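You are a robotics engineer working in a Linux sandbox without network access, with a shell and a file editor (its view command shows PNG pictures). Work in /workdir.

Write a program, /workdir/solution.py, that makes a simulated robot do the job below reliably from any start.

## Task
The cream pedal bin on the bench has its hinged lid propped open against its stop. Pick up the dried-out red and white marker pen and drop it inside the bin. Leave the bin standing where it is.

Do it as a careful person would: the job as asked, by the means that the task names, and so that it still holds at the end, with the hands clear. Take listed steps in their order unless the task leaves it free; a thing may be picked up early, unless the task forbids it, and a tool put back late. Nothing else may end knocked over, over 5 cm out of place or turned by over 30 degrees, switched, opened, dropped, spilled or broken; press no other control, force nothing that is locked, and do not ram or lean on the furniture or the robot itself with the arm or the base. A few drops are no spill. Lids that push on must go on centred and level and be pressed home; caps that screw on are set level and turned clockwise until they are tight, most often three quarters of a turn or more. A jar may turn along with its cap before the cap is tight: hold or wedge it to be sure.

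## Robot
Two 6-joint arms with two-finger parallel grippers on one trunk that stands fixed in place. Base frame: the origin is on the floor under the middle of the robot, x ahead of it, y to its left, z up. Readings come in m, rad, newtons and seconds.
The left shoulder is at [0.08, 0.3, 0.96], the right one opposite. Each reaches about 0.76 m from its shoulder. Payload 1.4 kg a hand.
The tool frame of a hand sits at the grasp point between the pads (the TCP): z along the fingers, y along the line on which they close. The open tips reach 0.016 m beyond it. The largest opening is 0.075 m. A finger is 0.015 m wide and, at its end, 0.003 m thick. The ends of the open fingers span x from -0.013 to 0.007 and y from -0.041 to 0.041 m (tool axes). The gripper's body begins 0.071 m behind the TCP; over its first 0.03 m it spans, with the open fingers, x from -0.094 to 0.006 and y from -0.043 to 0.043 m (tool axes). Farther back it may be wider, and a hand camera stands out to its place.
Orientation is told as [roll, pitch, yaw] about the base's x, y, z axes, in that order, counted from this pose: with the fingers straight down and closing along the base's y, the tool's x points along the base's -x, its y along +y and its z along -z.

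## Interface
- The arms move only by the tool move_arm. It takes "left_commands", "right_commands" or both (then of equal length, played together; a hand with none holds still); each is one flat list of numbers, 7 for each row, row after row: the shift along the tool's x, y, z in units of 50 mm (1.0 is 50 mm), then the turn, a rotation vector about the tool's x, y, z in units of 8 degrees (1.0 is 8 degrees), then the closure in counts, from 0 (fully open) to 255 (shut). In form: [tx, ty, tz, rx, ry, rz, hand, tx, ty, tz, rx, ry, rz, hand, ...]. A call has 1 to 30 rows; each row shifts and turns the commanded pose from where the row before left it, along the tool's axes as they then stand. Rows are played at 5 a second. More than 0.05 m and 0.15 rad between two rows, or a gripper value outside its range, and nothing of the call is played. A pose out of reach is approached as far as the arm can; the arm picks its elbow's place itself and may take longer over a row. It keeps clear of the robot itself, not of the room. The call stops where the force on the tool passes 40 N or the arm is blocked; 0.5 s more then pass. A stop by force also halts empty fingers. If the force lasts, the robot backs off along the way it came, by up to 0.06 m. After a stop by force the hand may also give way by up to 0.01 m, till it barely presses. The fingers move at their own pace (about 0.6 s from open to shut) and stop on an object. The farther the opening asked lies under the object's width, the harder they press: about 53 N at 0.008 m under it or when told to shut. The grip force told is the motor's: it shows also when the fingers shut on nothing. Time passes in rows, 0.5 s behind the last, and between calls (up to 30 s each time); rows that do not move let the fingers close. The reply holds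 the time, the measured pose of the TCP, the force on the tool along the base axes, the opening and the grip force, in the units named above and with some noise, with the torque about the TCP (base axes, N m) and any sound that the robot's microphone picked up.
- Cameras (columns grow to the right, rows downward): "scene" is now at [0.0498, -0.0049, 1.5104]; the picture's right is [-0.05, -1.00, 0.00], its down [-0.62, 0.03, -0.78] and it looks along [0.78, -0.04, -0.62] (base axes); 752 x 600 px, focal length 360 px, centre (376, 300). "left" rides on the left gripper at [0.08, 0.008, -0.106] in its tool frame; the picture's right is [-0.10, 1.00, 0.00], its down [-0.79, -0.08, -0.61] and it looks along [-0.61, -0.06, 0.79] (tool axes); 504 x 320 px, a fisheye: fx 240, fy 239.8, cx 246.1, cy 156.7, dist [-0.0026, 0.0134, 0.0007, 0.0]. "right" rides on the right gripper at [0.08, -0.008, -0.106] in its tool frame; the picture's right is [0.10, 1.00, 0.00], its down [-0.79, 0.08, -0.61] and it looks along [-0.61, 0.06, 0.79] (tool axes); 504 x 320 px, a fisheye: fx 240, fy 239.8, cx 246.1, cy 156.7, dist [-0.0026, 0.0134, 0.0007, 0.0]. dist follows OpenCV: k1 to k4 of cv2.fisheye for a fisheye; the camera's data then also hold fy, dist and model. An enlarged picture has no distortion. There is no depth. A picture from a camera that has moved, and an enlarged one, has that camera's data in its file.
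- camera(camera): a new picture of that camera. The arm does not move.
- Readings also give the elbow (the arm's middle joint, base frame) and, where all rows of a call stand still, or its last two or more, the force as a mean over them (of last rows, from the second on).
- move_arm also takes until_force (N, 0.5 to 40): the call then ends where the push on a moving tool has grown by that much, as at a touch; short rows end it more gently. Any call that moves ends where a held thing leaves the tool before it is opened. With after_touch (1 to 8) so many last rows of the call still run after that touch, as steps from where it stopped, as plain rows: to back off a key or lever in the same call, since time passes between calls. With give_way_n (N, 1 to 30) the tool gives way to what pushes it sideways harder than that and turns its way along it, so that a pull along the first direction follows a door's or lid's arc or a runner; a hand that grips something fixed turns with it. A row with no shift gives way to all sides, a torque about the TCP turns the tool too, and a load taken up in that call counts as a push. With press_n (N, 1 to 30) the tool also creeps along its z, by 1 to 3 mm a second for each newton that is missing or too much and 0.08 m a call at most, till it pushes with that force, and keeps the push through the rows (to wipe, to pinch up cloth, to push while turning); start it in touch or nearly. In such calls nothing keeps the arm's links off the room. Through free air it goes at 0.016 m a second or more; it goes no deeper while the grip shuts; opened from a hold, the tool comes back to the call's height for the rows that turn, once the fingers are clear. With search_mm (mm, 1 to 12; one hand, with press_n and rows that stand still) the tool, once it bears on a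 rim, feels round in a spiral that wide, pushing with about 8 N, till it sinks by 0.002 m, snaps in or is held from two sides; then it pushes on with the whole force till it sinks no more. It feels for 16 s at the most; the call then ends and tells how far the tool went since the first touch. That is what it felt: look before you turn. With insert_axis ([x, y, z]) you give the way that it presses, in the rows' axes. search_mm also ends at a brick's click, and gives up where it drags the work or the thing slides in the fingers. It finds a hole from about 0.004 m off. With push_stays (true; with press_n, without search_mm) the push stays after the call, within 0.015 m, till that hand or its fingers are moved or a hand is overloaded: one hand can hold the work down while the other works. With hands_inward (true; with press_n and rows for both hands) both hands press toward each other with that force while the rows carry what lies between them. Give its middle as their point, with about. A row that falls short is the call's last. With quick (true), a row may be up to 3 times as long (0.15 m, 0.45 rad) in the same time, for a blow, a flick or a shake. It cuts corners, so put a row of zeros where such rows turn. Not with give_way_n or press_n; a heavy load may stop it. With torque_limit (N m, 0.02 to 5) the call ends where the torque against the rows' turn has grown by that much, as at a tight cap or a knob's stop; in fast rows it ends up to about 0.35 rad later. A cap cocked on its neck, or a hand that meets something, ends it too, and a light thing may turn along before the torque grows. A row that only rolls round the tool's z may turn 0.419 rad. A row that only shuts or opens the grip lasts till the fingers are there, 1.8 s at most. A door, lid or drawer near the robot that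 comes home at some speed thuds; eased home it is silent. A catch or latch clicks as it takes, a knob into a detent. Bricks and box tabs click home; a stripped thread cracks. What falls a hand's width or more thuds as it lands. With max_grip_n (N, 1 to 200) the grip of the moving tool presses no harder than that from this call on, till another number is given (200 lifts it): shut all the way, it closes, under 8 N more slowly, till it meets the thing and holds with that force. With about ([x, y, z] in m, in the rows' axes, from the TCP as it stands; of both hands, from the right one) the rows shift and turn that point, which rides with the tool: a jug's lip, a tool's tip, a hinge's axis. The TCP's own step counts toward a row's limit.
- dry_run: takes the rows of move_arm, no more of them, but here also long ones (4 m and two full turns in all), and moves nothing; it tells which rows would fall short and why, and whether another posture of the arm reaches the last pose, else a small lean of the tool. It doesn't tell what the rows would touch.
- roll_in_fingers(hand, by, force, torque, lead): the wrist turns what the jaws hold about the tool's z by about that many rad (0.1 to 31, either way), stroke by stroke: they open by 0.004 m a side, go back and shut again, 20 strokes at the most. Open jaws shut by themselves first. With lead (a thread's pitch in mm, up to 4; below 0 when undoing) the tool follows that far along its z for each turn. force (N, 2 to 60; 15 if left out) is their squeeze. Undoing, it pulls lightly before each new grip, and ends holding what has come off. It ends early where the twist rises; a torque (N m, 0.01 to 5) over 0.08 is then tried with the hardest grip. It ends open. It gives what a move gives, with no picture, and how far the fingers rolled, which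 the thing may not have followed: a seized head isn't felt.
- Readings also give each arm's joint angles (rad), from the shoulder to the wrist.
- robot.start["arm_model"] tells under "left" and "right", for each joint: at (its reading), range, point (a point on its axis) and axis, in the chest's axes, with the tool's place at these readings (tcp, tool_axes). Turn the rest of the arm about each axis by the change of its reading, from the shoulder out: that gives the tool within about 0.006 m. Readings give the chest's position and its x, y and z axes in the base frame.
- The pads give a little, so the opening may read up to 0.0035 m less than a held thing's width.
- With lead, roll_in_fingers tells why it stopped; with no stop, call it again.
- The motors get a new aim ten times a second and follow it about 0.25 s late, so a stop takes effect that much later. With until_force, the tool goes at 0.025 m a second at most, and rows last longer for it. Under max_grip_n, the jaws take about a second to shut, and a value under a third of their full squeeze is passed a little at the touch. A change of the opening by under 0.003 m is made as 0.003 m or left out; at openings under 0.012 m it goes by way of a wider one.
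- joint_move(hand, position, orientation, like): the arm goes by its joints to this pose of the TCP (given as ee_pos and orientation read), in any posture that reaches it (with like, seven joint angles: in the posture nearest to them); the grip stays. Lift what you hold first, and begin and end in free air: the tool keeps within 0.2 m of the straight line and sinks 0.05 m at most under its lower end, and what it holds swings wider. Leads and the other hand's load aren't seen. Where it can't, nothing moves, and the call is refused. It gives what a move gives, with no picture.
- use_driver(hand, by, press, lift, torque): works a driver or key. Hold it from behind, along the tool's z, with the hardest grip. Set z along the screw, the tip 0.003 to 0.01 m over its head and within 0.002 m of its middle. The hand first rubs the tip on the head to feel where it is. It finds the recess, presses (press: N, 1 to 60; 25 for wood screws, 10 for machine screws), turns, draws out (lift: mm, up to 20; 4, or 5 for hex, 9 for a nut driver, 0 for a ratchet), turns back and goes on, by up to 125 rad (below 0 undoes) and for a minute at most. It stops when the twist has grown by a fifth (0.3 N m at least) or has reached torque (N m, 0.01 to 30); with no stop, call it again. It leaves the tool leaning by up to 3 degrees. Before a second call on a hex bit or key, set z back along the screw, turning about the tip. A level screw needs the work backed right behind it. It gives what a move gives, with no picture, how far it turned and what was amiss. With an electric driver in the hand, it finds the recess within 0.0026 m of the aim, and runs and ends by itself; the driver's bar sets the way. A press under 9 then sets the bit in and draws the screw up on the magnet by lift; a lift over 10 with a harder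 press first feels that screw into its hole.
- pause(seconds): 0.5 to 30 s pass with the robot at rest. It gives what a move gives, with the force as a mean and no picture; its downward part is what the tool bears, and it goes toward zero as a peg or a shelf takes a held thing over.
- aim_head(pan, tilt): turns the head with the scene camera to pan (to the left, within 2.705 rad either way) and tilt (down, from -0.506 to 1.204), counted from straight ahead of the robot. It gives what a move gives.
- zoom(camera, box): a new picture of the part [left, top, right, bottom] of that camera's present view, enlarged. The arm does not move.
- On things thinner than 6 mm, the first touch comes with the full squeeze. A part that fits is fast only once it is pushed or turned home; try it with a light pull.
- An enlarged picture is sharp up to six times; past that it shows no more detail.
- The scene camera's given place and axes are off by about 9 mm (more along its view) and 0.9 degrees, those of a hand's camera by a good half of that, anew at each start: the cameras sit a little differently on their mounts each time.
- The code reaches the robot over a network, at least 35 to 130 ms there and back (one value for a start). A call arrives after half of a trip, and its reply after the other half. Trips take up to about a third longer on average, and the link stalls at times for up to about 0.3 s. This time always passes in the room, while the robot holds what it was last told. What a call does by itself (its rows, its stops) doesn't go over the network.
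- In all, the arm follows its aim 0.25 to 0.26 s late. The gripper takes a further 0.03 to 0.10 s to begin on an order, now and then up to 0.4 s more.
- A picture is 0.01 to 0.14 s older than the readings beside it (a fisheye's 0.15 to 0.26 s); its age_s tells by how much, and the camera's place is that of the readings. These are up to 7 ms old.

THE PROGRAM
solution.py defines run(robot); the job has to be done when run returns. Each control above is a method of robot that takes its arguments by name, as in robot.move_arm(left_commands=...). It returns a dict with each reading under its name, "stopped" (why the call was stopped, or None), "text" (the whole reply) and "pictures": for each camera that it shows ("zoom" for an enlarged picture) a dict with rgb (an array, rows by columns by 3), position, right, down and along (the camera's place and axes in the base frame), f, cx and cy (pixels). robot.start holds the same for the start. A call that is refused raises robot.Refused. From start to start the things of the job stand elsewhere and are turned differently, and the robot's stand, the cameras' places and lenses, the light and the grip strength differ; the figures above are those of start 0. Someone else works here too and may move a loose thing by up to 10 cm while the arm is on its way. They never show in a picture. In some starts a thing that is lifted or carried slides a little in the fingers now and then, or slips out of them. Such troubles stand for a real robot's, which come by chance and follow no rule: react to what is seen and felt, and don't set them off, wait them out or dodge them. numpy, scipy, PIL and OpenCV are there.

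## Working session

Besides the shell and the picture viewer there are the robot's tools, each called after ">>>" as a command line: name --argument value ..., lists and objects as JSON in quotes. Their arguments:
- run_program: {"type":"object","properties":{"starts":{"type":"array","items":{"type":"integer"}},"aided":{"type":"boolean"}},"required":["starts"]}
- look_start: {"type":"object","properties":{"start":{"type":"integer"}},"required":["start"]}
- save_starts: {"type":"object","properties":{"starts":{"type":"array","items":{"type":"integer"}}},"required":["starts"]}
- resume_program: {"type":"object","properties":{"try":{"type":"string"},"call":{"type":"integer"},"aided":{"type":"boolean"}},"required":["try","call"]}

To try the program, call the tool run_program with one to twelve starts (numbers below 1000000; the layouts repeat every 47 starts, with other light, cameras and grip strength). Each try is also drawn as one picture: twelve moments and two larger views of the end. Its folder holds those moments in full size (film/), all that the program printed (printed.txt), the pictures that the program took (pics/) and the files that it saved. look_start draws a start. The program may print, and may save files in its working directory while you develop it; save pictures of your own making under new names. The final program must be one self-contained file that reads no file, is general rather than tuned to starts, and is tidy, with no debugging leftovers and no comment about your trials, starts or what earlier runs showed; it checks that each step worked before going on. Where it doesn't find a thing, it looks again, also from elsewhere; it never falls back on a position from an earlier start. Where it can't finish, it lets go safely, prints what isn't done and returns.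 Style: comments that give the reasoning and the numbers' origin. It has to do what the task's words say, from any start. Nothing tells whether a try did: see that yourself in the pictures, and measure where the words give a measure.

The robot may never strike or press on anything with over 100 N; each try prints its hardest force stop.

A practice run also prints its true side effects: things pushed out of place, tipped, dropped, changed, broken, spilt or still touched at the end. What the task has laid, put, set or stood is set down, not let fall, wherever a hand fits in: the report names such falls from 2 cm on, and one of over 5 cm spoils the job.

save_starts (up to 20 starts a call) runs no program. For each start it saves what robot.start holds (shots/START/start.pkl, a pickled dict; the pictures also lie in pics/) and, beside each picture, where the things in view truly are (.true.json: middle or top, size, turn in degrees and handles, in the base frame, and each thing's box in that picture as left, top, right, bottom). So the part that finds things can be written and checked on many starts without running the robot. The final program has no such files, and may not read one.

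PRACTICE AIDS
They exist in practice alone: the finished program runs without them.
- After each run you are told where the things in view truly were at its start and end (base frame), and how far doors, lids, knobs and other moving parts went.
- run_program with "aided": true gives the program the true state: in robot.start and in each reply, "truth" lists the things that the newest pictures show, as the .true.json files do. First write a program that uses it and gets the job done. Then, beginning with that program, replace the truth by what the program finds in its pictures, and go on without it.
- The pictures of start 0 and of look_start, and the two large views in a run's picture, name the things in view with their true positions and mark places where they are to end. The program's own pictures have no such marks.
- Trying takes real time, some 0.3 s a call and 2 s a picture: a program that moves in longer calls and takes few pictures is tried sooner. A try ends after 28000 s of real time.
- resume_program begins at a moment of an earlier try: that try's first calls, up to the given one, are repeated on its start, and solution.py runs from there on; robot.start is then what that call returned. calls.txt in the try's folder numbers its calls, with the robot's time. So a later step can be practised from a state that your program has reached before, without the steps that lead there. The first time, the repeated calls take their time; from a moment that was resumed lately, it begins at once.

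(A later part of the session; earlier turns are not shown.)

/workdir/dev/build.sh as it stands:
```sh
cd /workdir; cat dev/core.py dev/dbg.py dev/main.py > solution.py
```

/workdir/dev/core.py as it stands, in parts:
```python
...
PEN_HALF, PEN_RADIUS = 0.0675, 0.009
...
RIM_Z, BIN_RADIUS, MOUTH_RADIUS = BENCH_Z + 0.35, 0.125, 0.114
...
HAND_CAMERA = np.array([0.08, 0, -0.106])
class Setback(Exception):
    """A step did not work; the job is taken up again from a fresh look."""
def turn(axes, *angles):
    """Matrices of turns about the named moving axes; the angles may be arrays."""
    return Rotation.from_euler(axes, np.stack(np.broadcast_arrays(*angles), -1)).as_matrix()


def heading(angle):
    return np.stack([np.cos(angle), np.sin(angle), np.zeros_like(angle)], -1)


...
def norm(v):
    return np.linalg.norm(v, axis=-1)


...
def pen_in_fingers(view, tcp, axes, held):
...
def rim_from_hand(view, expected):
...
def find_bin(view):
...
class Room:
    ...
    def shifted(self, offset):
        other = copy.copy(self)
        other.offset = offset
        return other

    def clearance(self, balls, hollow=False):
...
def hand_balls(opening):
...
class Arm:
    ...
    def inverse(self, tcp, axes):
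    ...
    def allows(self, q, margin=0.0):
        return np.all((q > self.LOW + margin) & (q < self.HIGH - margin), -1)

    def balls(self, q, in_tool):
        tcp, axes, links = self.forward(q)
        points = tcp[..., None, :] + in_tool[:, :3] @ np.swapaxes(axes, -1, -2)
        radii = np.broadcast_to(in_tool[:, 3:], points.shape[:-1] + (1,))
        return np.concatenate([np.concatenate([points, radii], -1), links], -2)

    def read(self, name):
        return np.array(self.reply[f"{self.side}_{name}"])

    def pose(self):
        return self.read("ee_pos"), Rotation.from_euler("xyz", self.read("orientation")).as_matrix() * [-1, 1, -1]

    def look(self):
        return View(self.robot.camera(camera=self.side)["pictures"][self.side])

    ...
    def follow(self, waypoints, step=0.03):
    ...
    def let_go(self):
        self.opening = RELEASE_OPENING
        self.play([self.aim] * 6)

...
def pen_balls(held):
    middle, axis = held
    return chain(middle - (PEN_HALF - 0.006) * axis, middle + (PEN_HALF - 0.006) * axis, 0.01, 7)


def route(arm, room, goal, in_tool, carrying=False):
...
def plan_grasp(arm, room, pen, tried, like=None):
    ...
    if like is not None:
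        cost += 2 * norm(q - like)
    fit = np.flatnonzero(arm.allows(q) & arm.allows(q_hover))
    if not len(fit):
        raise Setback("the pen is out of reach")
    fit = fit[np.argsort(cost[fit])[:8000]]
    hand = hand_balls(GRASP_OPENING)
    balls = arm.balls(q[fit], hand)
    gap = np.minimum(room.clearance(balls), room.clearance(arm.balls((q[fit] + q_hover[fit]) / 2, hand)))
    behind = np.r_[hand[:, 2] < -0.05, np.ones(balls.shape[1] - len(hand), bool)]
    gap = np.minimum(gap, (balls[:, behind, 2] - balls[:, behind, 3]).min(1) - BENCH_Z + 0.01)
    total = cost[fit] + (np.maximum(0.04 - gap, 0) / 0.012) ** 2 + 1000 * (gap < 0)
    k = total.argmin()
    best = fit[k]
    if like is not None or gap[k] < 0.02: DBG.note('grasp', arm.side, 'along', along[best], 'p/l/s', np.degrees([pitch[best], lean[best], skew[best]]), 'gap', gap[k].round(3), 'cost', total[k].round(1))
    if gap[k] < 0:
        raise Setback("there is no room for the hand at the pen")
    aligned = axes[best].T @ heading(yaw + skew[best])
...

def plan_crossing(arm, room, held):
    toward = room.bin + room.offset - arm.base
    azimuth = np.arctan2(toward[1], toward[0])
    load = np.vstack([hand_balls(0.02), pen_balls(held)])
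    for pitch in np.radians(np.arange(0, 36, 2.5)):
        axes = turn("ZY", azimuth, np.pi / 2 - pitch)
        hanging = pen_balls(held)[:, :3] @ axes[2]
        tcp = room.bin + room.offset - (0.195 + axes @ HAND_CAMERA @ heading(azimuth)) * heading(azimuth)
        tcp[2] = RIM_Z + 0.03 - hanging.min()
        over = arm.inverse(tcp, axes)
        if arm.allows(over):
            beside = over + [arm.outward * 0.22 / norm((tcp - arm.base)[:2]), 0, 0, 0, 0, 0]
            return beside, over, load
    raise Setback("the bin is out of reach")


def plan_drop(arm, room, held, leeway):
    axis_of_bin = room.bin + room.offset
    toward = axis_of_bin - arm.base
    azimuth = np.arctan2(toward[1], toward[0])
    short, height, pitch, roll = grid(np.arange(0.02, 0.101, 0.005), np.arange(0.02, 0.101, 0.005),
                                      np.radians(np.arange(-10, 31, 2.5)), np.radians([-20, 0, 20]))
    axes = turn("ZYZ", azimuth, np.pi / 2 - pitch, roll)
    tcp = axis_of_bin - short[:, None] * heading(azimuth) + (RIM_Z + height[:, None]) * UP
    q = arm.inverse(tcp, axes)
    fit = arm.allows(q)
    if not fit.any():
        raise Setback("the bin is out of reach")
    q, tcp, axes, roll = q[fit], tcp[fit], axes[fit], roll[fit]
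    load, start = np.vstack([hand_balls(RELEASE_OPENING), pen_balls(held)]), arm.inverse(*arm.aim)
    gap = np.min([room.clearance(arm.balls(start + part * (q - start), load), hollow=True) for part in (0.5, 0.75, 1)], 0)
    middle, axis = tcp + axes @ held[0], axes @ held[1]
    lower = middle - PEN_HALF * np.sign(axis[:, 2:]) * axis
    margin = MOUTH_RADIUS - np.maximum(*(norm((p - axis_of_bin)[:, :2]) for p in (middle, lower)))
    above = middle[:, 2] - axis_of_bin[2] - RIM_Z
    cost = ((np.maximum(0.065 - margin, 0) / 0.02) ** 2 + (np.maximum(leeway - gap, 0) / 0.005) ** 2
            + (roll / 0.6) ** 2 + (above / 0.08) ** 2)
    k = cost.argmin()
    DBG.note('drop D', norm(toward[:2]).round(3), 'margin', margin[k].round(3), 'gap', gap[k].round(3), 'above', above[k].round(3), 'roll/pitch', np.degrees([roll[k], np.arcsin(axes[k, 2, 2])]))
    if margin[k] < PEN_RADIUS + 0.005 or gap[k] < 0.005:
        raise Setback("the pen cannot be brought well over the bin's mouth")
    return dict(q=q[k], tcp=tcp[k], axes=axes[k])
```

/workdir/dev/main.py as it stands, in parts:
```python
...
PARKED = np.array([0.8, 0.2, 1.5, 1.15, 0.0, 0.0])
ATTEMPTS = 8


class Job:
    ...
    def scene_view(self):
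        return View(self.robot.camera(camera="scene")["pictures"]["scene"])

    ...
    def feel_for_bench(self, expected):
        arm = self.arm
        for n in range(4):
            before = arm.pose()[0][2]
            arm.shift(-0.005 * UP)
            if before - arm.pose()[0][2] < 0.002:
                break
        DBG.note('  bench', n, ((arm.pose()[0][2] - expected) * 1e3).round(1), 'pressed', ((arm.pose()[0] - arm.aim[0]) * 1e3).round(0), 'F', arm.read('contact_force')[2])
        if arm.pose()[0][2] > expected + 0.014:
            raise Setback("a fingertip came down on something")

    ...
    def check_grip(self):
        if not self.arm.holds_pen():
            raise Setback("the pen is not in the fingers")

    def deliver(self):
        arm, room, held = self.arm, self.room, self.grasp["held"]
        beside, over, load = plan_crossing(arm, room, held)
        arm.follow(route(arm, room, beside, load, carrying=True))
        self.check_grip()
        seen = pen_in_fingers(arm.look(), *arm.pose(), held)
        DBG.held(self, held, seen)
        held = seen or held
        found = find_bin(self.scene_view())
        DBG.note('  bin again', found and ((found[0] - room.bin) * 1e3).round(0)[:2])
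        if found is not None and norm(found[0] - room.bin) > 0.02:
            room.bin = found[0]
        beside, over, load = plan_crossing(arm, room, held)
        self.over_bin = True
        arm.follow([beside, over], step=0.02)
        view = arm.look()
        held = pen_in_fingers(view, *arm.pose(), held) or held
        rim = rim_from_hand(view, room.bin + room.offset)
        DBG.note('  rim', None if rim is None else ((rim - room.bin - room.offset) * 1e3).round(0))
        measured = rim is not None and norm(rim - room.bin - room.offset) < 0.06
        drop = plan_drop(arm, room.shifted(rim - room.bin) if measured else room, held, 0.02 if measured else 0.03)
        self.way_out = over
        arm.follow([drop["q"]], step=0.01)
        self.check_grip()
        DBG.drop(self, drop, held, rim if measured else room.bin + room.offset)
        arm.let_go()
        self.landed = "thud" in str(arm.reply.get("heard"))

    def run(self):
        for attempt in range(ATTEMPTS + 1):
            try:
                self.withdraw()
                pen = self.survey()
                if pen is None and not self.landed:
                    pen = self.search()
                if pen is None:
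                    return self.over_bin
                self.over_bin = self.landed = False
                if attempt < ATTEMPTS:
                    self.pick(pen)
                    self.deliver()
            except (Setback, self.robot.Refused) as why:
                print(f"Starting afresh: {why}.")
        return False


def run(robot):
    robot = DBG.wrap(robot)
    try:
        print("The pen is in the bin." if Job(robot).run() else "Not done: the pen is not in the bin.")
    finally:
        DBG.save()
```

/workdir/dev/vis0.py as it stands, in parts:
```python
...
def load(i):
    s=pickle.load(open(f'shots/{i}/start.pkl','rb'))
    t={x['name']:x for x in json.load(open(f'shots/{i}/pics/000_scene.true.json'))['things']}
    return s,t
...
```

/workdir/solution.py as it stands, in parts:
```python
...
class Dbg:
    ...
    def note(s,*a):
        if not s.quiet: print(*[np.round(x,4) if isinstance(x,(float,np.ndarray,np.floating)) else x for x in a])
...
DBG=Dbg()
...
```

>>> run_program --starts '[27,25,5,18,32,7]' --aided true

```text
start 27: the program ran to its end; ended at 45 s after 24 calls; force stops 0; side effects: none; picture: runs/016_start27/film.png
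truly, at the start (base frame, m): marker pen middle [0.512, 0.01, 0.869], turned -2.0 degrees; pedal bin middle [0.543, -0.166, 1.032], turned -98.0 degrees; rubber stamp middle [0.531, 0.245, 0.899], turned -90.0 degrees; pedal middle [0.394, -0.145, 0.899], turned to -0.0 degrees (shut 0.0, open 6.0); cash drawer middle [0.567, 0.07, 0.749], slid to 0.0 (shut 0.0, open 0.27); butter cracker box middle [0.728, 0.307, 0.966], turned 84.0 degrees; flap middle [0.728, 0.307, 1.072], turned to -0.0 degrees (shut 0.0, open 170.0); chicken cracker box middle [0.724, 0.105, 0.927], turned 95.0 degrees; flap middle [0.724, 0.105, 0.994], turned to -0.0 degrees (shut 0.0, open 170.0); saltine cracker box middle [0.766, 0.459, 0.983], turned -89.0 degrees; top bench drawer unit drawer middle [0.658, 0.59, 0.736], slid to 0.0 (shut 0.0, open 0.495); graham cracker box middle [0.818, 0.277, 0.955], turned 94.0 degrees; ink pad lid middle [0.733, -0.275, 0.876], turned to -0.0 degrees (shut 0.0, open 180.0); ink pad middle [0.734, -0.275, 0.865], turned -90.0 degrees; left bench cupboard door middle [0.449, -0.391, 0.486], turned to 0.0 degrees (shut 0.0, open 108.0); coin middle [0.72, -0.16, 0.861], turned 60.0 degrees
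truly, at the end (base frame, m): pedal bin middle [0.543, -0.166, 1.032], turned -98.0 degrees; pedal middle [0.394, -0.145, 0.899], turned to -0.0 degrees (shut 0.0, open 6.0); rubber stamp middle [0.531, 0.245, 0.899], turned -90.0 degrees; left bench cupboard door middle [0.449, -0.391, 0.486], turned to 0.0 degrees (shut 0.0, open 108.0)
truly, parts that move: pedal turns from 0 (shut) to 6 (open) degrees: -0 at the start, -0 to -0 on the way, -0 at the end; cash drawer slides from 0 (shut) to 270 (open) mm: 0 at the start, 0 to 0 on the way, 0 at the end; flap turns from 0 (shut) to 170 (open) degrees: -0 at the start, -0 to -0 on the way, -0 at the end; flap turns from 0 (shut) to 170 (open) degrees: -0 at the start, -0 to -0 on the way, -0 at the end; top bench drawer unit drawer slides from 0 (shut) to 495 (open) mm: 0 at the start, 0 to 0 on the way, 0 at the end; ink pad lid turns from 0 (shut) to 180 (open) degrees: -0 at the start, -0 to -0 on the way, -0 at the end; left bench cupboard door turns from 0 (shut) to 108 (open) degrees: 0 at the start, 0 to 0 on the way, 0 at the end; flap turns from 0 (shut) to 170 (open) degrees: -0 at the start, -0 to -0 on the way, -0 at the end
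survey [-11.   1.] pen [0.5023 0.0118] [-10.   2.]
grasp left along -0.03 p/l/s [ 25. -15.   0.] gap 0.031 cost 2.3
  bench 0 -4.7 pressed [-1.  0.  5.] F 0.6
  held [-27.  -0.  27.] 155 -> -25.0 w 0.0155 true-read [-7. -2.  7.]
  bin again [-1.  0.]
  rim [ 13.  -5. -13.]
drop D 0.681 margin 0.067 gap 0.021 above 0.043 roll/pitch [ 0.  -7.5]
  DROP true r,z 0.007 1.249 true-est [ 7. -2. -7.] rest [-2. -1.  3.]
   35.6 ['heard: thud']
The pen is in the bin.

start 25: the program ran to its end; ended at 44 s after 25 calls; force stops 0; side effects: none; picture: runs/016_start25/film.png
truly, at the start (base frame, m): marker pen middle [0.591, 0.235, 0.869], turned 117.0 degrees; pedal bin middle [0.64, -0.012, 1.032], turned -89.0 degrees; rubber stamp middle [0.631, 0.345, 0.899], turned -90.0 degrees; pedal middle [0.49, -0.015, 0.899], turned to -0.0 degrees (shut 0.0, open 6.0); cash drawer middle [0.667, 0.17, 0.749], slid to 0.0 (shut 0.0, open 0.27); left bench cupboard door middle [0.549, -0.291, 0.486], turned to 0.0 degrees (shut 0.0, open 108.0); chicken cracker box middle [0.824, 0.205, 0.927], turned 95.0 degrees
truly, at the end (base frame, m): marker pen middle [0.648, -0.033, 0.893], turned 152.0 degrees; pedal bin middle [0.64, -0.012, 1.032], turned -89.0 degrees; pedal middle [0.49, -0.015, 0.899], turned to -0.0 degrees (shut 0.0, open 6.0); rubber stamp middle [0.631, 0.345, 0.899], turned -90.0 degrees; left bench cupboard door middle [0.549, -0.291, 0.486], turned to 0.0 degrees (shut 0.0, open 108.0)
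truly, parts that move: pedal turns from 0 (shut) to 6 (open) degrees: -0 at the start, -0 to -0 on the way, -0 at the end; cash drawer slides from 0 (shut) to 270 (open) mm: 0 at the start, 0 to 0 on the way, 0 at the end; left bench cupboard door turns from 0 (shut) to 108 (open) degrees: 0 at the start, 0 to 0 on the way, 0 at the end; flap turns from 0 (shut) to 170 (open) degrees: -0 at the start, -0 to -0 on the way, -0 at the end; flap turns from 0 (shut) to 170 (open) degrees: -0 at the start, -0 to -0 on the way, -0 at the end; flap turns from 0 (shut) to 170 (open) degrees: -0 at the start, -0 to -0 on the way, -0 at the end; flap turns from 0 (shut) to 170 (open) degrees: -0 at the start, -0 to -0 on the way, -0 at the end; pedal bin lid turns from 0 (shut) to 94 (open) degrees: 94 at the start, 94 to 94 on the way, 94 at the end
survey [ 4. 13.] pen [0.596  0.2473] [ 5. 12.]
grasp left along -0.015 p/l/s [ 5. 12.  0.] gap 0.034 cost 1.5
  bench 1 -4.2 pressed [ 1. -3. 11.] F 3.3
  held [-15.   0.  12.] -5 -> -12.0 w 0.0155 true-read [-11.  -2.   9.]
  bin again [0. 0.]
  rim None
drop D 0.652 margin 0.065 gap 0.031 above 0.041 roll/pitch [  0. -10.]
  DROP true r,z 0.049 1.256 true-est [-14. -14.   8.] rest [-2. -0. -3.]
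   35.9 ['heard: thud']
The pen is in the bin.

start 5: the program ran to its end; ended at 58 s after 32 calls; force stops 0; side effects: none; picture: runs/016_start5/film.png
truly, at the start (base frame, m): marker pen middle [0.631, 0.147, 0.869], turned -45.0 degrees; pedal bin middle [0.671, -0.125, 1.032], turned -90.0 degrees; pedal middle [0.521, -0.125, 0.899], turned to -0.0 degrees (shut 0.0, open 6.0); rubber stamp middle [0.631, 0.295, 0.899], turned -90.0 degrees; cash drawer middle [0.667, 0.12, 0.749], slid to 0.0 (shut 0.0, open 0.27); left bench cupboard door middle [0.549, -0.341, 0.486], turned to 0.0 degrees (shut 0.0, open 108.0); butter cracker box middle [0.828, 0.357, 0.966], turned 84.0 degrees
truly, at the end (base frame, m): pedal bin middle [0.671, -0.125, 1.032], turned -90.0 degrees; pedal middle [0.521, -0.125, 0.899], turned to -0.0 degrees (shut 0.0, open 6.0); rubber stamp middle [0.631, 0.295, 0.899], turned -90.0 degrees; left bench cupboard door middle [0.549, -0.341, 0.486], turned to 0.0 degrees (shut 0.0, open 108.0)
truly, parts that move: pedal turns from 0 (shut) to 6 (open) degrees: -0 at the start, -0 to -0 on the way, -0 at the end; cash drawer slides from 0 (shut) to 270 (open) mm: 0 at the start, 0 to 0 on the way, 0 at the end; left bench cupboard door turns from 0 (shut) to 108 (open) degrees: 0 at the start, 0 to 0 on the way, 0 at the end; flap turns from 0 (shut) to 170 (open) degrees: -0 at the start, -0 to -0 on the way, -0 at the end; flap turns from 0 (shut) to 170 (open) degrees: -0 at the start, -0 to -0 on the way, -0 at the end; flap turns from 0 (shut) to 170 (open) degrees: -0 at the start, -0 to -0 on the way, -0 at the end; flap turns from 0 (shut) to 170 (open) degrees: -0 at the start, -0 to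 -0 on the way, -0 at the end; void key slides from 0 (shut) to 3 (open) mm: -0 at the start, -0 to -0 on the way, -0 at the end
survey [16. -6.] pen [0.657  0.1447] [26. -2.]
grasp left along -0.03 p/l/s [25.  3.  0.] gap 0.041 cost 0.9
  sight 7 [0.642  0.0747] moved [-14.  69.]
Starting afresh: the pen is no longer where it was seen.
survey [16. -6.] pen [0.6672 0.072 ] [26. -4.]
grasp left along -0.03 p/l/s [35.  6.  0.] gap 0.054 cost 1.6
  bench 0 3.3 pressed [ 1.  2. 13.] F 5.8
  held [-25.  -0.  31.] 145 -> -29.0 w 0.0153 true-read [  4.  -5. -10.]
  bin again [-0.  0.]
  rim [ 9. -6. 14.]
drop D 0.744 margin 0.049 gap 0.02 above 0.074 roll/pitch [ 0. 10.]
  DROP true r,z 0.035 1.288 true-est [  6. -11.   3.] rest [-2.  1.  1.]
   48.0 ['heard: thud']
The pen is in the bin.

start 18: the program ran to its end; ended at 46 s after 27 calls; force stops 0; side effects: none; picture: runs/016_start18/film.png
truly, at the start (base frame, m): marker pen middle [0.575, 0.15, 0.869], turned -176.0 degrees; pedal bin middle [0.671, -0.125, 1.032], turned -90.0 degrees; pedal middle [0.521, -0.125, 0.899], turned to -0.0 degrees (shut 0.0, open 6.0); rubber stamp middle [0.631, 0.295, 0.899], turned -90.0 degrees; cash drawer middle [0.667, 0.12, 0.749], slid to 0.0 (shut 0.0, open 0.27); left bench cupboard door middle [0.549, -0.341, 0.486], turned to 0.0 degrees (shut 0.0, open 108.0); butter cracker box middle [0.828, 0.357, 0.966], turned 84.0 degrees
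truly, at the end (base frame, m): pedal bin middle [0.671, -0.125, 1.032], turned -90.0 degrees; pedal middle [0.521, -0.125, 0.899], turned to -0.0 degrees (shut 0.0, open 6.0); left bench cupboard door middle [0.549, -0.341, 0.486], turned to 0.0 degrees (shut 0.0, open 108.0); rubber stamp middle [0.631, 0.295, 0.899], turned -90.0 degrees
truly, parts that move: pedal turns from 0 (shut) to 6 (open) degrees: -0 at the start, -0 to -0 on the way, -0 at the end; cash drawer slides from 0 (shut) to 270 (open) mm: 0 at the start, 0 to 0 on the way, 0 at the end; left bench cupboard door turns from 0 (shut) to 108 (open) degrees: 0 at the start, 0 to 0 on the way, 0 at the end; flap turns from 0 (shut) to 170 (open) degrees: -0 at the start, -0 to -0 on the way, -0 at the end; flap turns from 0 (shut) to 170 (open) degrees: -0 at the start, -0 to -0 on the way, -0 at the end; flap turns from 0 (shut) to 170 (open) degrees: -0 at the start, -0 to -0 on the way, -0 at the end; flap turns from 0 (shut) to 170 (open) degrees: -0 at the start, -0 to -0 on the way, -0 at the end; pedal bin lid turns from 0 (shut) to 94 (open) degrees: 94 at the start, 94 to 94 on the way, 94 at the end
survey [1. 8.] pen [0.5805 0.1567] [6. 7.]
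grasp left along -0.03 p/l/s [15.  3.  0.] gap 0.078 cost 0.4
  bench 2 -4.5 pressed [ 1. -3. 15.] F 6.7
  held [-29.  -0.  18.] -15 -> -35.0 w 0.0165 true-read [-14.   3.   8.]
  bin again [-0.  0.]
  rim [ 22.   5. -18.]
drop D 0.754 margin 0.06 gap 0.019 above 0.072 roll/pitch [0.  7.5]
  DROP true r,z 0.056 1.278 true-est [ -5.   1. -11.] rest [-5. -5.  7.]
   35.8 ['heard: thud']
The pen is in the bin.

start 32: the program ran to its end; ended at 46 s after 26 calls; force stops 0; side effects: none; picture: runs/016_start32/film.png
truly, at the start (base frame, m): marker pen middle [0.631, 0.231, 0.869], turned 31.0 degrees; pedal bin middle [0.671, -0.075, 1.032], turned -90.0 degrees; rubber stamp middle [0.631, 0.345, 0.899], turned -90.0 degrees; pedal middle [0.521, -0.075, 0.899], turned to -0.0 degrees (shut 0.0, open 6.0); cash drawer middle [0.667, 0.17, 0.749], slid to 0.0 (shut 0.0, open 0.27); left bench cupboard door middle [0.549, -0.291, 0.486], turned to 0.0 degrees (shut 0.0, open 108.0); chicken cracker box middle [0.824, 0.205, 0.927], turned 95.0 degrees
truly, at the end (base frame, m): pedal bin middle [0.671, -0.075, 1.032], turned -90.0 degrees; pedal middle [0.521, -0.075, 0.899], turned to -0.0 degrees (shut 0.0, open 6.0); rubber stamp middle [0.631, 0.345, 0.899], turned -90.0 degrees; left bench cupboard door middle [0.549, -0.291, 0.486], turned to 0.0 degrees (shut 0.0, open 108.0)
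truly, parts that move: pedal turns from 0 (shut) to 6 (open) degrees: -0 at the start, -0 to -0 on the way, -0 at the end; cash drawer slides from 0 (shut) to 270 (open) mm: 0 at the start, 0 to 0 on the way, 0 at the end; left bench cupboard door turns from 0 (shut) to 108 (open) degrees: 0 at the start, 0 to 0 on the way, 0 at the end; flap turns from 0 (shut) to 170 (open) degrees: -0 at the start, -0 to -0 on the way, -0 at the end; flap turns from 0 (shut) to 170 (open) degrees: -0 at the start, -0 to -0 on the way, -0 at the end; flap turns from 0 (shut) to 170 (open) degrees: -0 at the start, -0 to -0 on the way, -0 at the end; flap turns from 0 (shut) to 170 (open) degrees: -0 at the start, -0 to -0 on the way, -0 at the end; void key slides from 0 (shut) to 3 (open) mm: -0 at the start, -0 to -0 on the way, -0 at the end
survey [-0.  2.] pen [0.6367 0.2347] [6. 4.]
grasp left along -0.03 p/l/s [25. -3.  0.] gap 0.037 cost 0.8
  bench 1 -1.4 pressed [ 1. -2. 14.] F 6.0
  held [-27.   0.  24.] 155 -> -27.0 w 0.0154 true-read [-2. -4. -2.]
  bin again [ 0. -0.]
  rim [ 6. -0. -1.]
drop D 0.723 margin 0.061 gap 0.019 above 0.071 roll/pitch [0.  2.5]
  DROP true r,z 0.03 1.261 true-est [  1.  -9. -18.] rest [-3. -0. -2.]
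   35.8 ['heard: thud']
The pen is in the bin.

start 7: the program ran to its end; ended at 44 s after 24 calls; force stops 0; side effects: bin was pushed out of place; bin is still touched; picture: runs/016_start7/film.png
truly, at the start (base frame, m): marker pen middle [0.462, 0.076, 0.869], turned 7.0 degrees; pedal bin middle [0.521, -0.125, 1.032], turned -90.0 degrees; rubber stamp middle [0.481, 0.295, 0.899], turned -90.0 degrees; pedal middle [0.371, -0.125, 0.899], turned to -0.0 degrees (shut 0.0, open 6.0); cash drawer middle [0.517, 0.12, 0.749], slid to 0.0 (shut 0.0, open 0.27); butter cracker box middle [0.678, 0.357, 0.966], turned 84.0 degrees; chicken cracker box middle [0.674, 0.155, 0.927], turned 95.0 degrees; flap middle [0.674, 0.155, 0.994], turned to -0.0 degrees (shut 0.0, open 170.0); flap middle [0.678, 0.357, 1.072], turned to -0.0 degrees (shut 0.0, open 170.0); graham cracker box middle [0.768, 0.327, 0.955], turned 94.0 degrees; saltine cracker box middle [0.716, 0.509, 0.983], turned -89.0 degrees; flap middle [0.768, 0.327, 1.05], turned to -0.0 degrees (shut 0.0, open 170.0); coin middle [0.67, -0.11, 0.861], turned 60.0 degrees; left bench cupboard door middle [0.399, -0.341, 0.486], turned to 0.0 degrees (shut 0.0, open 108.0); stock card middle [0.725, -0.36, 0.86], turned -93.0 degrees; top bench drawer unit drawer middle [0.608, 0.64, 0.736], slid to 0.0 (shut 0.0, open 0.495)
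truly, at the end (base frame, m): marker pen middle [0.567, -0.145, 0.893], turned 137.0 degrees; pedal bin middle [0.507, -0.183, 1.032], turned -84.0 degrees; pedal middle [0.358, -0.198, 0.899], turned to -0.0 degrees (shut 0.0, open 6.0); rubber stamp middle [0.481, 0.295, 0.899], turned -90.0 degrees; saltine cracker box middle [0.716, 0.509, 0.983], turned -89.0 degrees; left bench cupboard door middle [0.399, -0.341, 0.486], turned to 0.0 degrees (shut 0.0, open 108.0); top bench drawer unit drawer middle [0.608, 0.64, 0.736], slid to 0.0 (shut 0.0, open 0.495); butter cracker box middle [0.678, 0.357, 0.966], turned 84.0 degrees; flap middle [0.678, 0.357, 1.072], turned to -0.0 degrees (shut 0.0, open 170.0)
truly, parts that move: pedal turns from 0 (shut) to 6 (open) degrees: -0 at the start, -0 to -0 on the way, -0 at the end; cash drawer slides from 0 (shut) to 270 (open) mm: 0 at the start, 0 to 0 on the way, 0 at the end; flap turns from 0 (shut) to 170 (open) degrees: -0 at the start, -0 to -0 on the way, -0 at the end; flap turns from 0 (shut) to 170 (open) degrees: -0 at the start, -0 to -0 on the way, -0 at the end; flap turns from 0 (shut) to 170 (open) degrees: -0 at the start, -0 to -0 on the way, -0 at the end; left bench cupboard door turns from 0 (shut) to 108 (open) degrees: 0 at the start, 0 to 0 on the way, 0 at the end; top bench drawer unit drawer slides from 0 (shut) to 495 (open) mm: 0 at the start, 0 to 0 on the way, 0 at the end; flap turns from 0 (shut) to 170 (open) degrees: -0 at the start, -0 to -0 on the way, -0 at the end
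survey [-1.  3.] pen [0.4651 0.0808] [3. 5.]
grasp left along -0.03 p/l/s [ 0. -9.  0.] gap 0.037 cost 0.8
  bench 0 0.7 pressed [ 1.  3. 11.] F 6.0
  held [-30.  -0.   9.] 180 -> -28.0 w 0.0157 true-read [  9.  -1. -25.]
  bin again [ 1. -0.]
  rim None
drop D 0.64 margin 0.071 gap 0.031 above 0.055 roll/pitch [  0. -10.]
   33.0 ['the right forearm leant on something, up to 4 N']
  DROP true r,z 0.117 1.266 true-est [-15.  54. -23.] rest [-18.  44.  24.]
   35.1 ['heard: thud']
The pen is in the bin.
```

```bash
cd /workdir && python - <<'EOF'
import pickle,numpy as np,cv2
log=pickle.load(open('runs/016_start7/log.pkl','rb'))
ims=[]
for i,(n,k,r) in enumerate(log):
    t={x['name']:x for x in r.get('truth',[])}
    print(i,n,k.get('camera',''),r.get('time'),r.get('left_ee_pos'),r.get('left_orientation'),r.get('left_contact_force'),'bin',t.get('pedal bin',{}).get('centre'),'pen',t.get('marker pen',{}).get('centre'),t.get('marker pen',{}).get('yaw'))
    if n=='camera' and i>11:
        im=r['pictures'][k['camera']]['rgb'][:,:,::-1]
        if k['camera']=='scene': im=im[:400,100:604]
        im=np.vstack([im,np.zeros((400-len(im),504,3),np.uint8)]); cv2.putText(im,str(i),(5,390),0,0.6,(0,255,0),1); ims.append(im)
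while len(ims)%3: ims.append(ims[0]*0)
cv2.imwrite('dev/o.png',np.vstack([np.hstack(ims[k:k+3]) for k in range(0,len(ims),3)]))
EOF
```

```text
0 start  0.0 [0.3989, 0.2985, 0.8851] [-0.005, -0.009, -0.007] [0.0, 0.3, 0.2] bin [0.521, -0.125, 1.032] pen [0.462, 0.076, 0.869] 7.0
1 move_arm  2.0 [0.3982, 0.2982, 0.9697] [-0.005, 0.005, -0.009] [-1.4, 0.1, -1.7] bin [0.521, -0.125, 1.032] pen [0.462, 0.076, 0.869] 7.0
2 move_arm  5.0 [0.3047, 0.5498, 1.0019] [0.0, -0.285, 0.794] [3.8, 2.3, 2.0] bin [0.521, -0.125, 1.032] pen [0.462, 0.076, 0.869] 7.0
3 camera scene None None None None bin [0.521, -0.125, 1.032] pen [0.462, 0.076, 0.869] 7.0
4 move_arm  10.5 [0.435, 0.0918, 0.9543] [-0.153, -0.007, 0.114] [-5.8, 2.5, -2.4] bin [0.521, -0.125, 1.032] pen [0.462, 0.076, 0.869] 7.0
5 camera left None None None None bin [0.521, -0.125, 1.032] pen [0.462, 0.076, 0.869] 7.0
6 move_arm  13.0 [0.4415, 0.0665, 0.9116] [-0.154, 0.004, 0.12] [2.9, -0.8, 0.9] bin [0.521, -0.125, 1.032] pen [0.462, 0.076, 0.869] 7.0
7 camera left None None None None bin [0.521, -0.125, 1.032] pen [0.462, 0.076, 0.869] 7.0
8 move_arm  15.1 [0.4384, 0.0639, 0.8814] [-0.157, 0.002, 0.122] [5.4, -1.3, 4.2] bin [0.521, -0.125, 1.032] pen [0.462, 0.076, 0.869] 7.0
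9 move_arm  16.2 [0.4385, 0.0639, 0.881] [-0.157, 0.002, 0.122] [6.8, -1.3, 6.0] bin [0.521, -0.125, 1.032] pen [0.462, 0.076, 0.869] 7.0
10 move_arm  19.4 [0.4373, 0.0686, 0.8787] [-0.137, -0.005, 0.126] [-1.4, 2.3, 3.5] bin [0.521, -0.125, 1.032] pen [0.462, 0.08, 0.869] 8.0
11 move_arm  21.6 [0.437, 0.071, 0.9525] [-0.152, -0.005, 0.126] [-5.5, 1.2, -2.3] bin [0.521, -0.125, 1.032] pen [0.46, 0.079, 0.942] 7.0
12 move_arm  26.4 [0.5797, 0.104, 1.2636] [-0.415, -1.546, 0.051] [4.6, -1.1, 3.4] bin [0.521, -0.125, 1.032] pen [0.598, 0.1, 1.266] -8.0
13 camera left None None None None bin [0.521, -0.125, 1.032] pen [0.598, 0.1, 1.266] -8.0
14 camera scene None None None None bin [0.521, -0.125, 1.032] pen [0.598, 0.1, 1.266] -8.0
15 move_arm  30.0 [0.4859, -0.0517, 1.2675] [1.236, -1.508, -1.852] [3.8, 0.6, 2.1] bin [0.501, -0.176, 1.032] pen [0.504, -0.055, 1.268] -83.0
16 camera left None None None None bin [0.501, -0.176, 1.032] pen [0.504, -0.055, 1.268] -83.0
17 move_arm  33.0 [0.5089, -0.0655, 1.2639] [0.442, -1.409, -1.052] [-3.9, 11.3, -1.6] bin [0.507, -0.183, 1.032] pen [0.527, -0.068, 1.266] -59.0
18 camera left None None None None bin [0.507, -0.183, 1.032] pen [0.527, -0.068, 1.266] -59.0
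19 move_arm  35.1 [0.4926, -0.1102, 1.2377] [0.049, -1.391, -0.803] [1.8, -1.5, 2.7] bin [0.507, -0.183, 1.032] pen [0.567, -0.145, 0.893] 137.0
20 move_arm  36.9 [0.461, -0.0821, 1.2681] [0.297, -1.553, -1.052] [3.6, -3.4, 3.9] bin [0.507, -0.183, 1.032] pen [0.567, -0.145, 0.893] 137.0
21 move_arm  43.4 [0.3057, 0.5525, 1.0086] [0.003, -0.309, 0.803] [-0.9, -2.1, -0.6] bin [0.507, -0.183, 1.032] pen [0.567, -0.145, 0.893] 137.0
22 camera scene None None None None bin [0.507, -0.183, 1.032] pen [0.567, -0.145, 0.893] 137.0
23 zoom scene None None None None bin [0.507, -0.183, 1.032] pen [0.567, -0.145, 0.893] 137.0
24 zoom scene None None None None bin [0.507, -0.183, 1.032] pen [0.567, -0.145, 0.893] 137.0
```

View /workdir/dev/o.png

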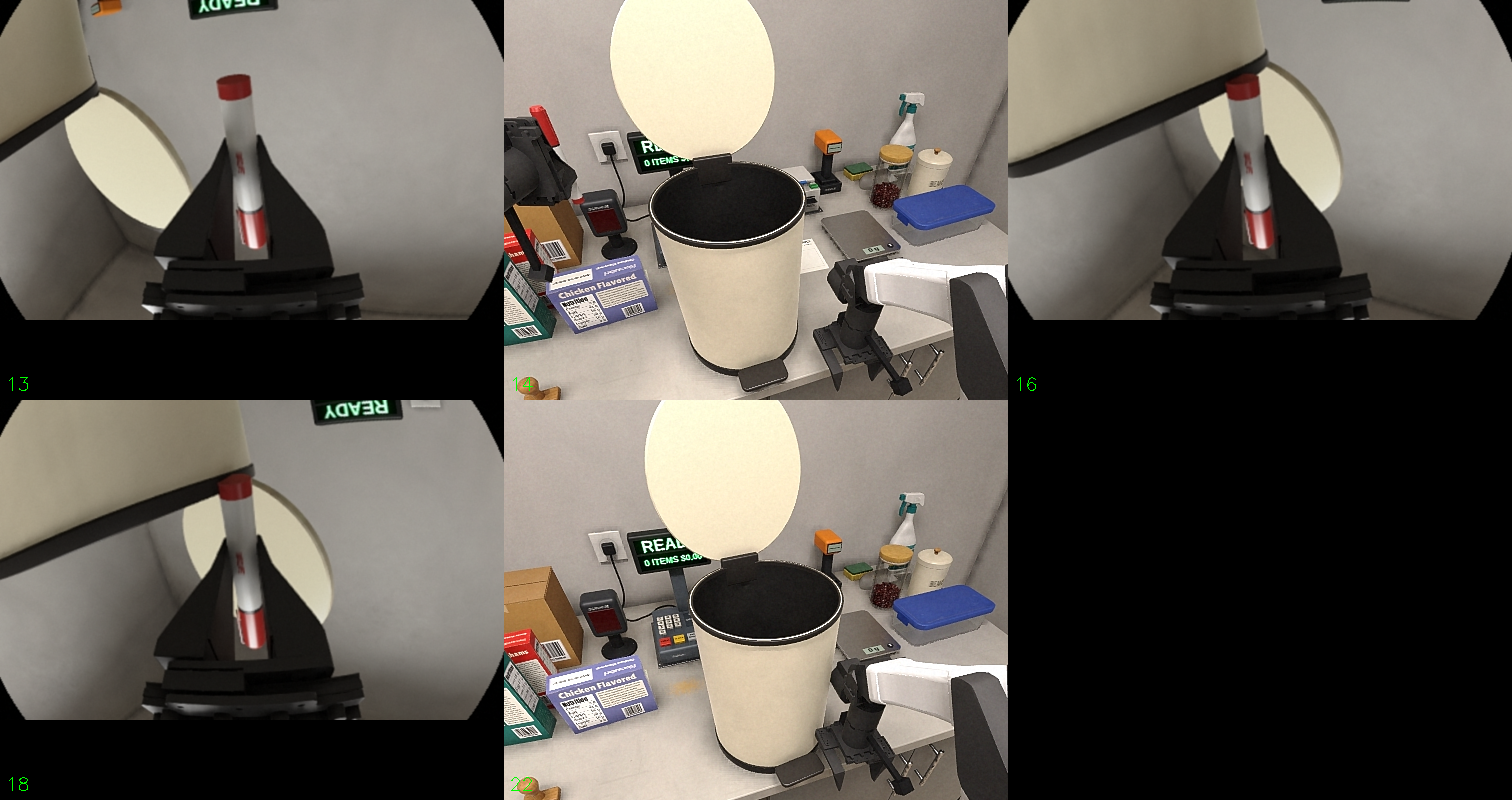

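```bash
cd /workdir && python - <<'EOF'
s=open('/workdir/dev/core.py').read()
a=s.index('def plan_crossing('); b=s.index('def plan_drop(')
s=s[:a]+'''def plan_crossing(arm, room, held, headroom):
    toward = room.bin + room.offset - arm.base
    azimuth = np.arctan2(toward[1], toward[0])
    ends = held[0] + np.outer([-PEN_HALF, PEN_HALF], held[1])
    for pitch in np.radians(np.arange(0, 41, 2.5)):
        axes = turn("ZY", azimuth, np.pi / 2 - pitch)
        tcp = room.bin + room.offset - (0.195 + axes @ HAND_CAMERA @ heading(azimuth)) * heading(azimuth)
        tcp[2] = RIM_Z + headroom + max(-(ends @ axes[2]).min(), 0.035)
        over = arm.inverse(tcp, axes)
        if arm.allows(over):
            return over + [arm.outward * 0.22 / norm((tcp - arm.base)[:2]), 0, 0, 0, 0, 0], over
    raise Setback("the bin is out of reach")


'''+s[b:]
s=s.replace("""    cost = ((np.maximum(0.065 - margin, 0) / 0.02) ** 2 + (np.maximum(leeway - gap, 0) / 0.005) ** 2
            + (roll / 0.6) ** 2 + (above / 0.08) ** 2)""","""    cost = ((np.maximum(0.06 - margin, 0) / 0.015) ** 2 + (np.maximum(leeway - gap, 0) / 0.008) ** 2
            + (roll / 0.6) ** 2 + (above / 0.1) ** 2 + (np.maximum(above - 0.09, 0) / 0.01) ** 2)""")
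s=s.replace("np.arange(0.02, 0.101, 0.005), np.arange(0.02, 0.101, 0.005),","np.arange(0.03, 0.101, 0.005), np.arange(0.03, 0.101, 0.005),")
s=s.replace('''    gap = np.minimum(room.clearance(balls), room.clearance(arm.balls((q[fit] + q_hover[fit]) / 2, hand)))
''','''    gap = np.min([room.clearance(balls), room.clearance(arm.balls((q[fit] + q_hover[fit]) / 2, hand)),
                  room.clearance(arm.balls(q_hover[fit], hand)) - (0.01 if like is None else 0)], 0)
''')
open('/workdir/dev/core.py','w').write(s)
s=open('/workdir/dev/main.py').read()
a=s.index('    def deliver'); b=s.index('    def run(self)')
s=s[:a]+'''    def deliver(self):
        arm, room, held = self.arm, self.room, self.grasp["held"]
        beside, _ = plan_crossing(arm, room, held, HEADROOMS[0])
        arm.follow(route(arm, room, beside, np.vstack([hand_balls(0.02), pen_balls(held)]), carrying=True))
        self.check_grip()
        seen = pen_in_fingers(arm.look(), *arm.pose(), held)
        DBG.held(self, held, seen)
        held = seen or held
        found = find_bin(self.scene_view())
        if found is not None and norm(found[0] - room.bin) > 0.02:
            DBG.note('  bin again', found and ((found[0] - room.bin) * 1e3).round(0)[:2])
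            room.bin = found[0]
        beside, over = plan_crossing(arm, room, held, HEADROOMS[0])
        self.over_bin = True
        arm.follow([beside, over], step=0.02)
        self.way_out = over
        leeway = 0.045
        for headroom in HEADROOMS[1:]:
            arm.follow([plan_crossing(arm, room, held, headroom)[1]], step=0.01)
            view = arm.look()
            held = pen_in_fingers(view, *arm.pose(), held) or held
            rim = rim_from_hand(view, room.bin + room.offset)
            DBG.note('  rim', len(DBG.log) - 1, None if rim is None else ((rim - room.bin - room.offset) * 1e3).round(0))
            if rim is not None and norm(rim - room.bin - room.offset) < 0.07:
                room, leeway = room.shifted(rim - room.bin), 0.032
                break
        drop = plan_drop(arm, room, held, leeway)
        arm.follow([drop["q"]], step=0.01)
        self.check_grip()
        DBG.drop(self, drop, held, room.bin + room.offset)
        arm.let_go()
        self.landed = "thud" in str(arm.reply.get("heard"))

'''+s[b:]
s=s.replace("ATTEMPTS = 8\n","ATTEMPTS = 8\nHEADROOMS = (0.065, 0.045, 0.025, 0.005)\n")
s=s.replace("if before - arm.pose()[0][2] < 0.002:","if before - 0.002 < arm.pose()[0][2] > arm.aim[0][2] + 0.009:")
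open('/workdir/dev/main.py','w').write(s)
EOF
sh dev/build.sh; python -c "exec(open('solution.py').read())"
```

```text
(no output)
```

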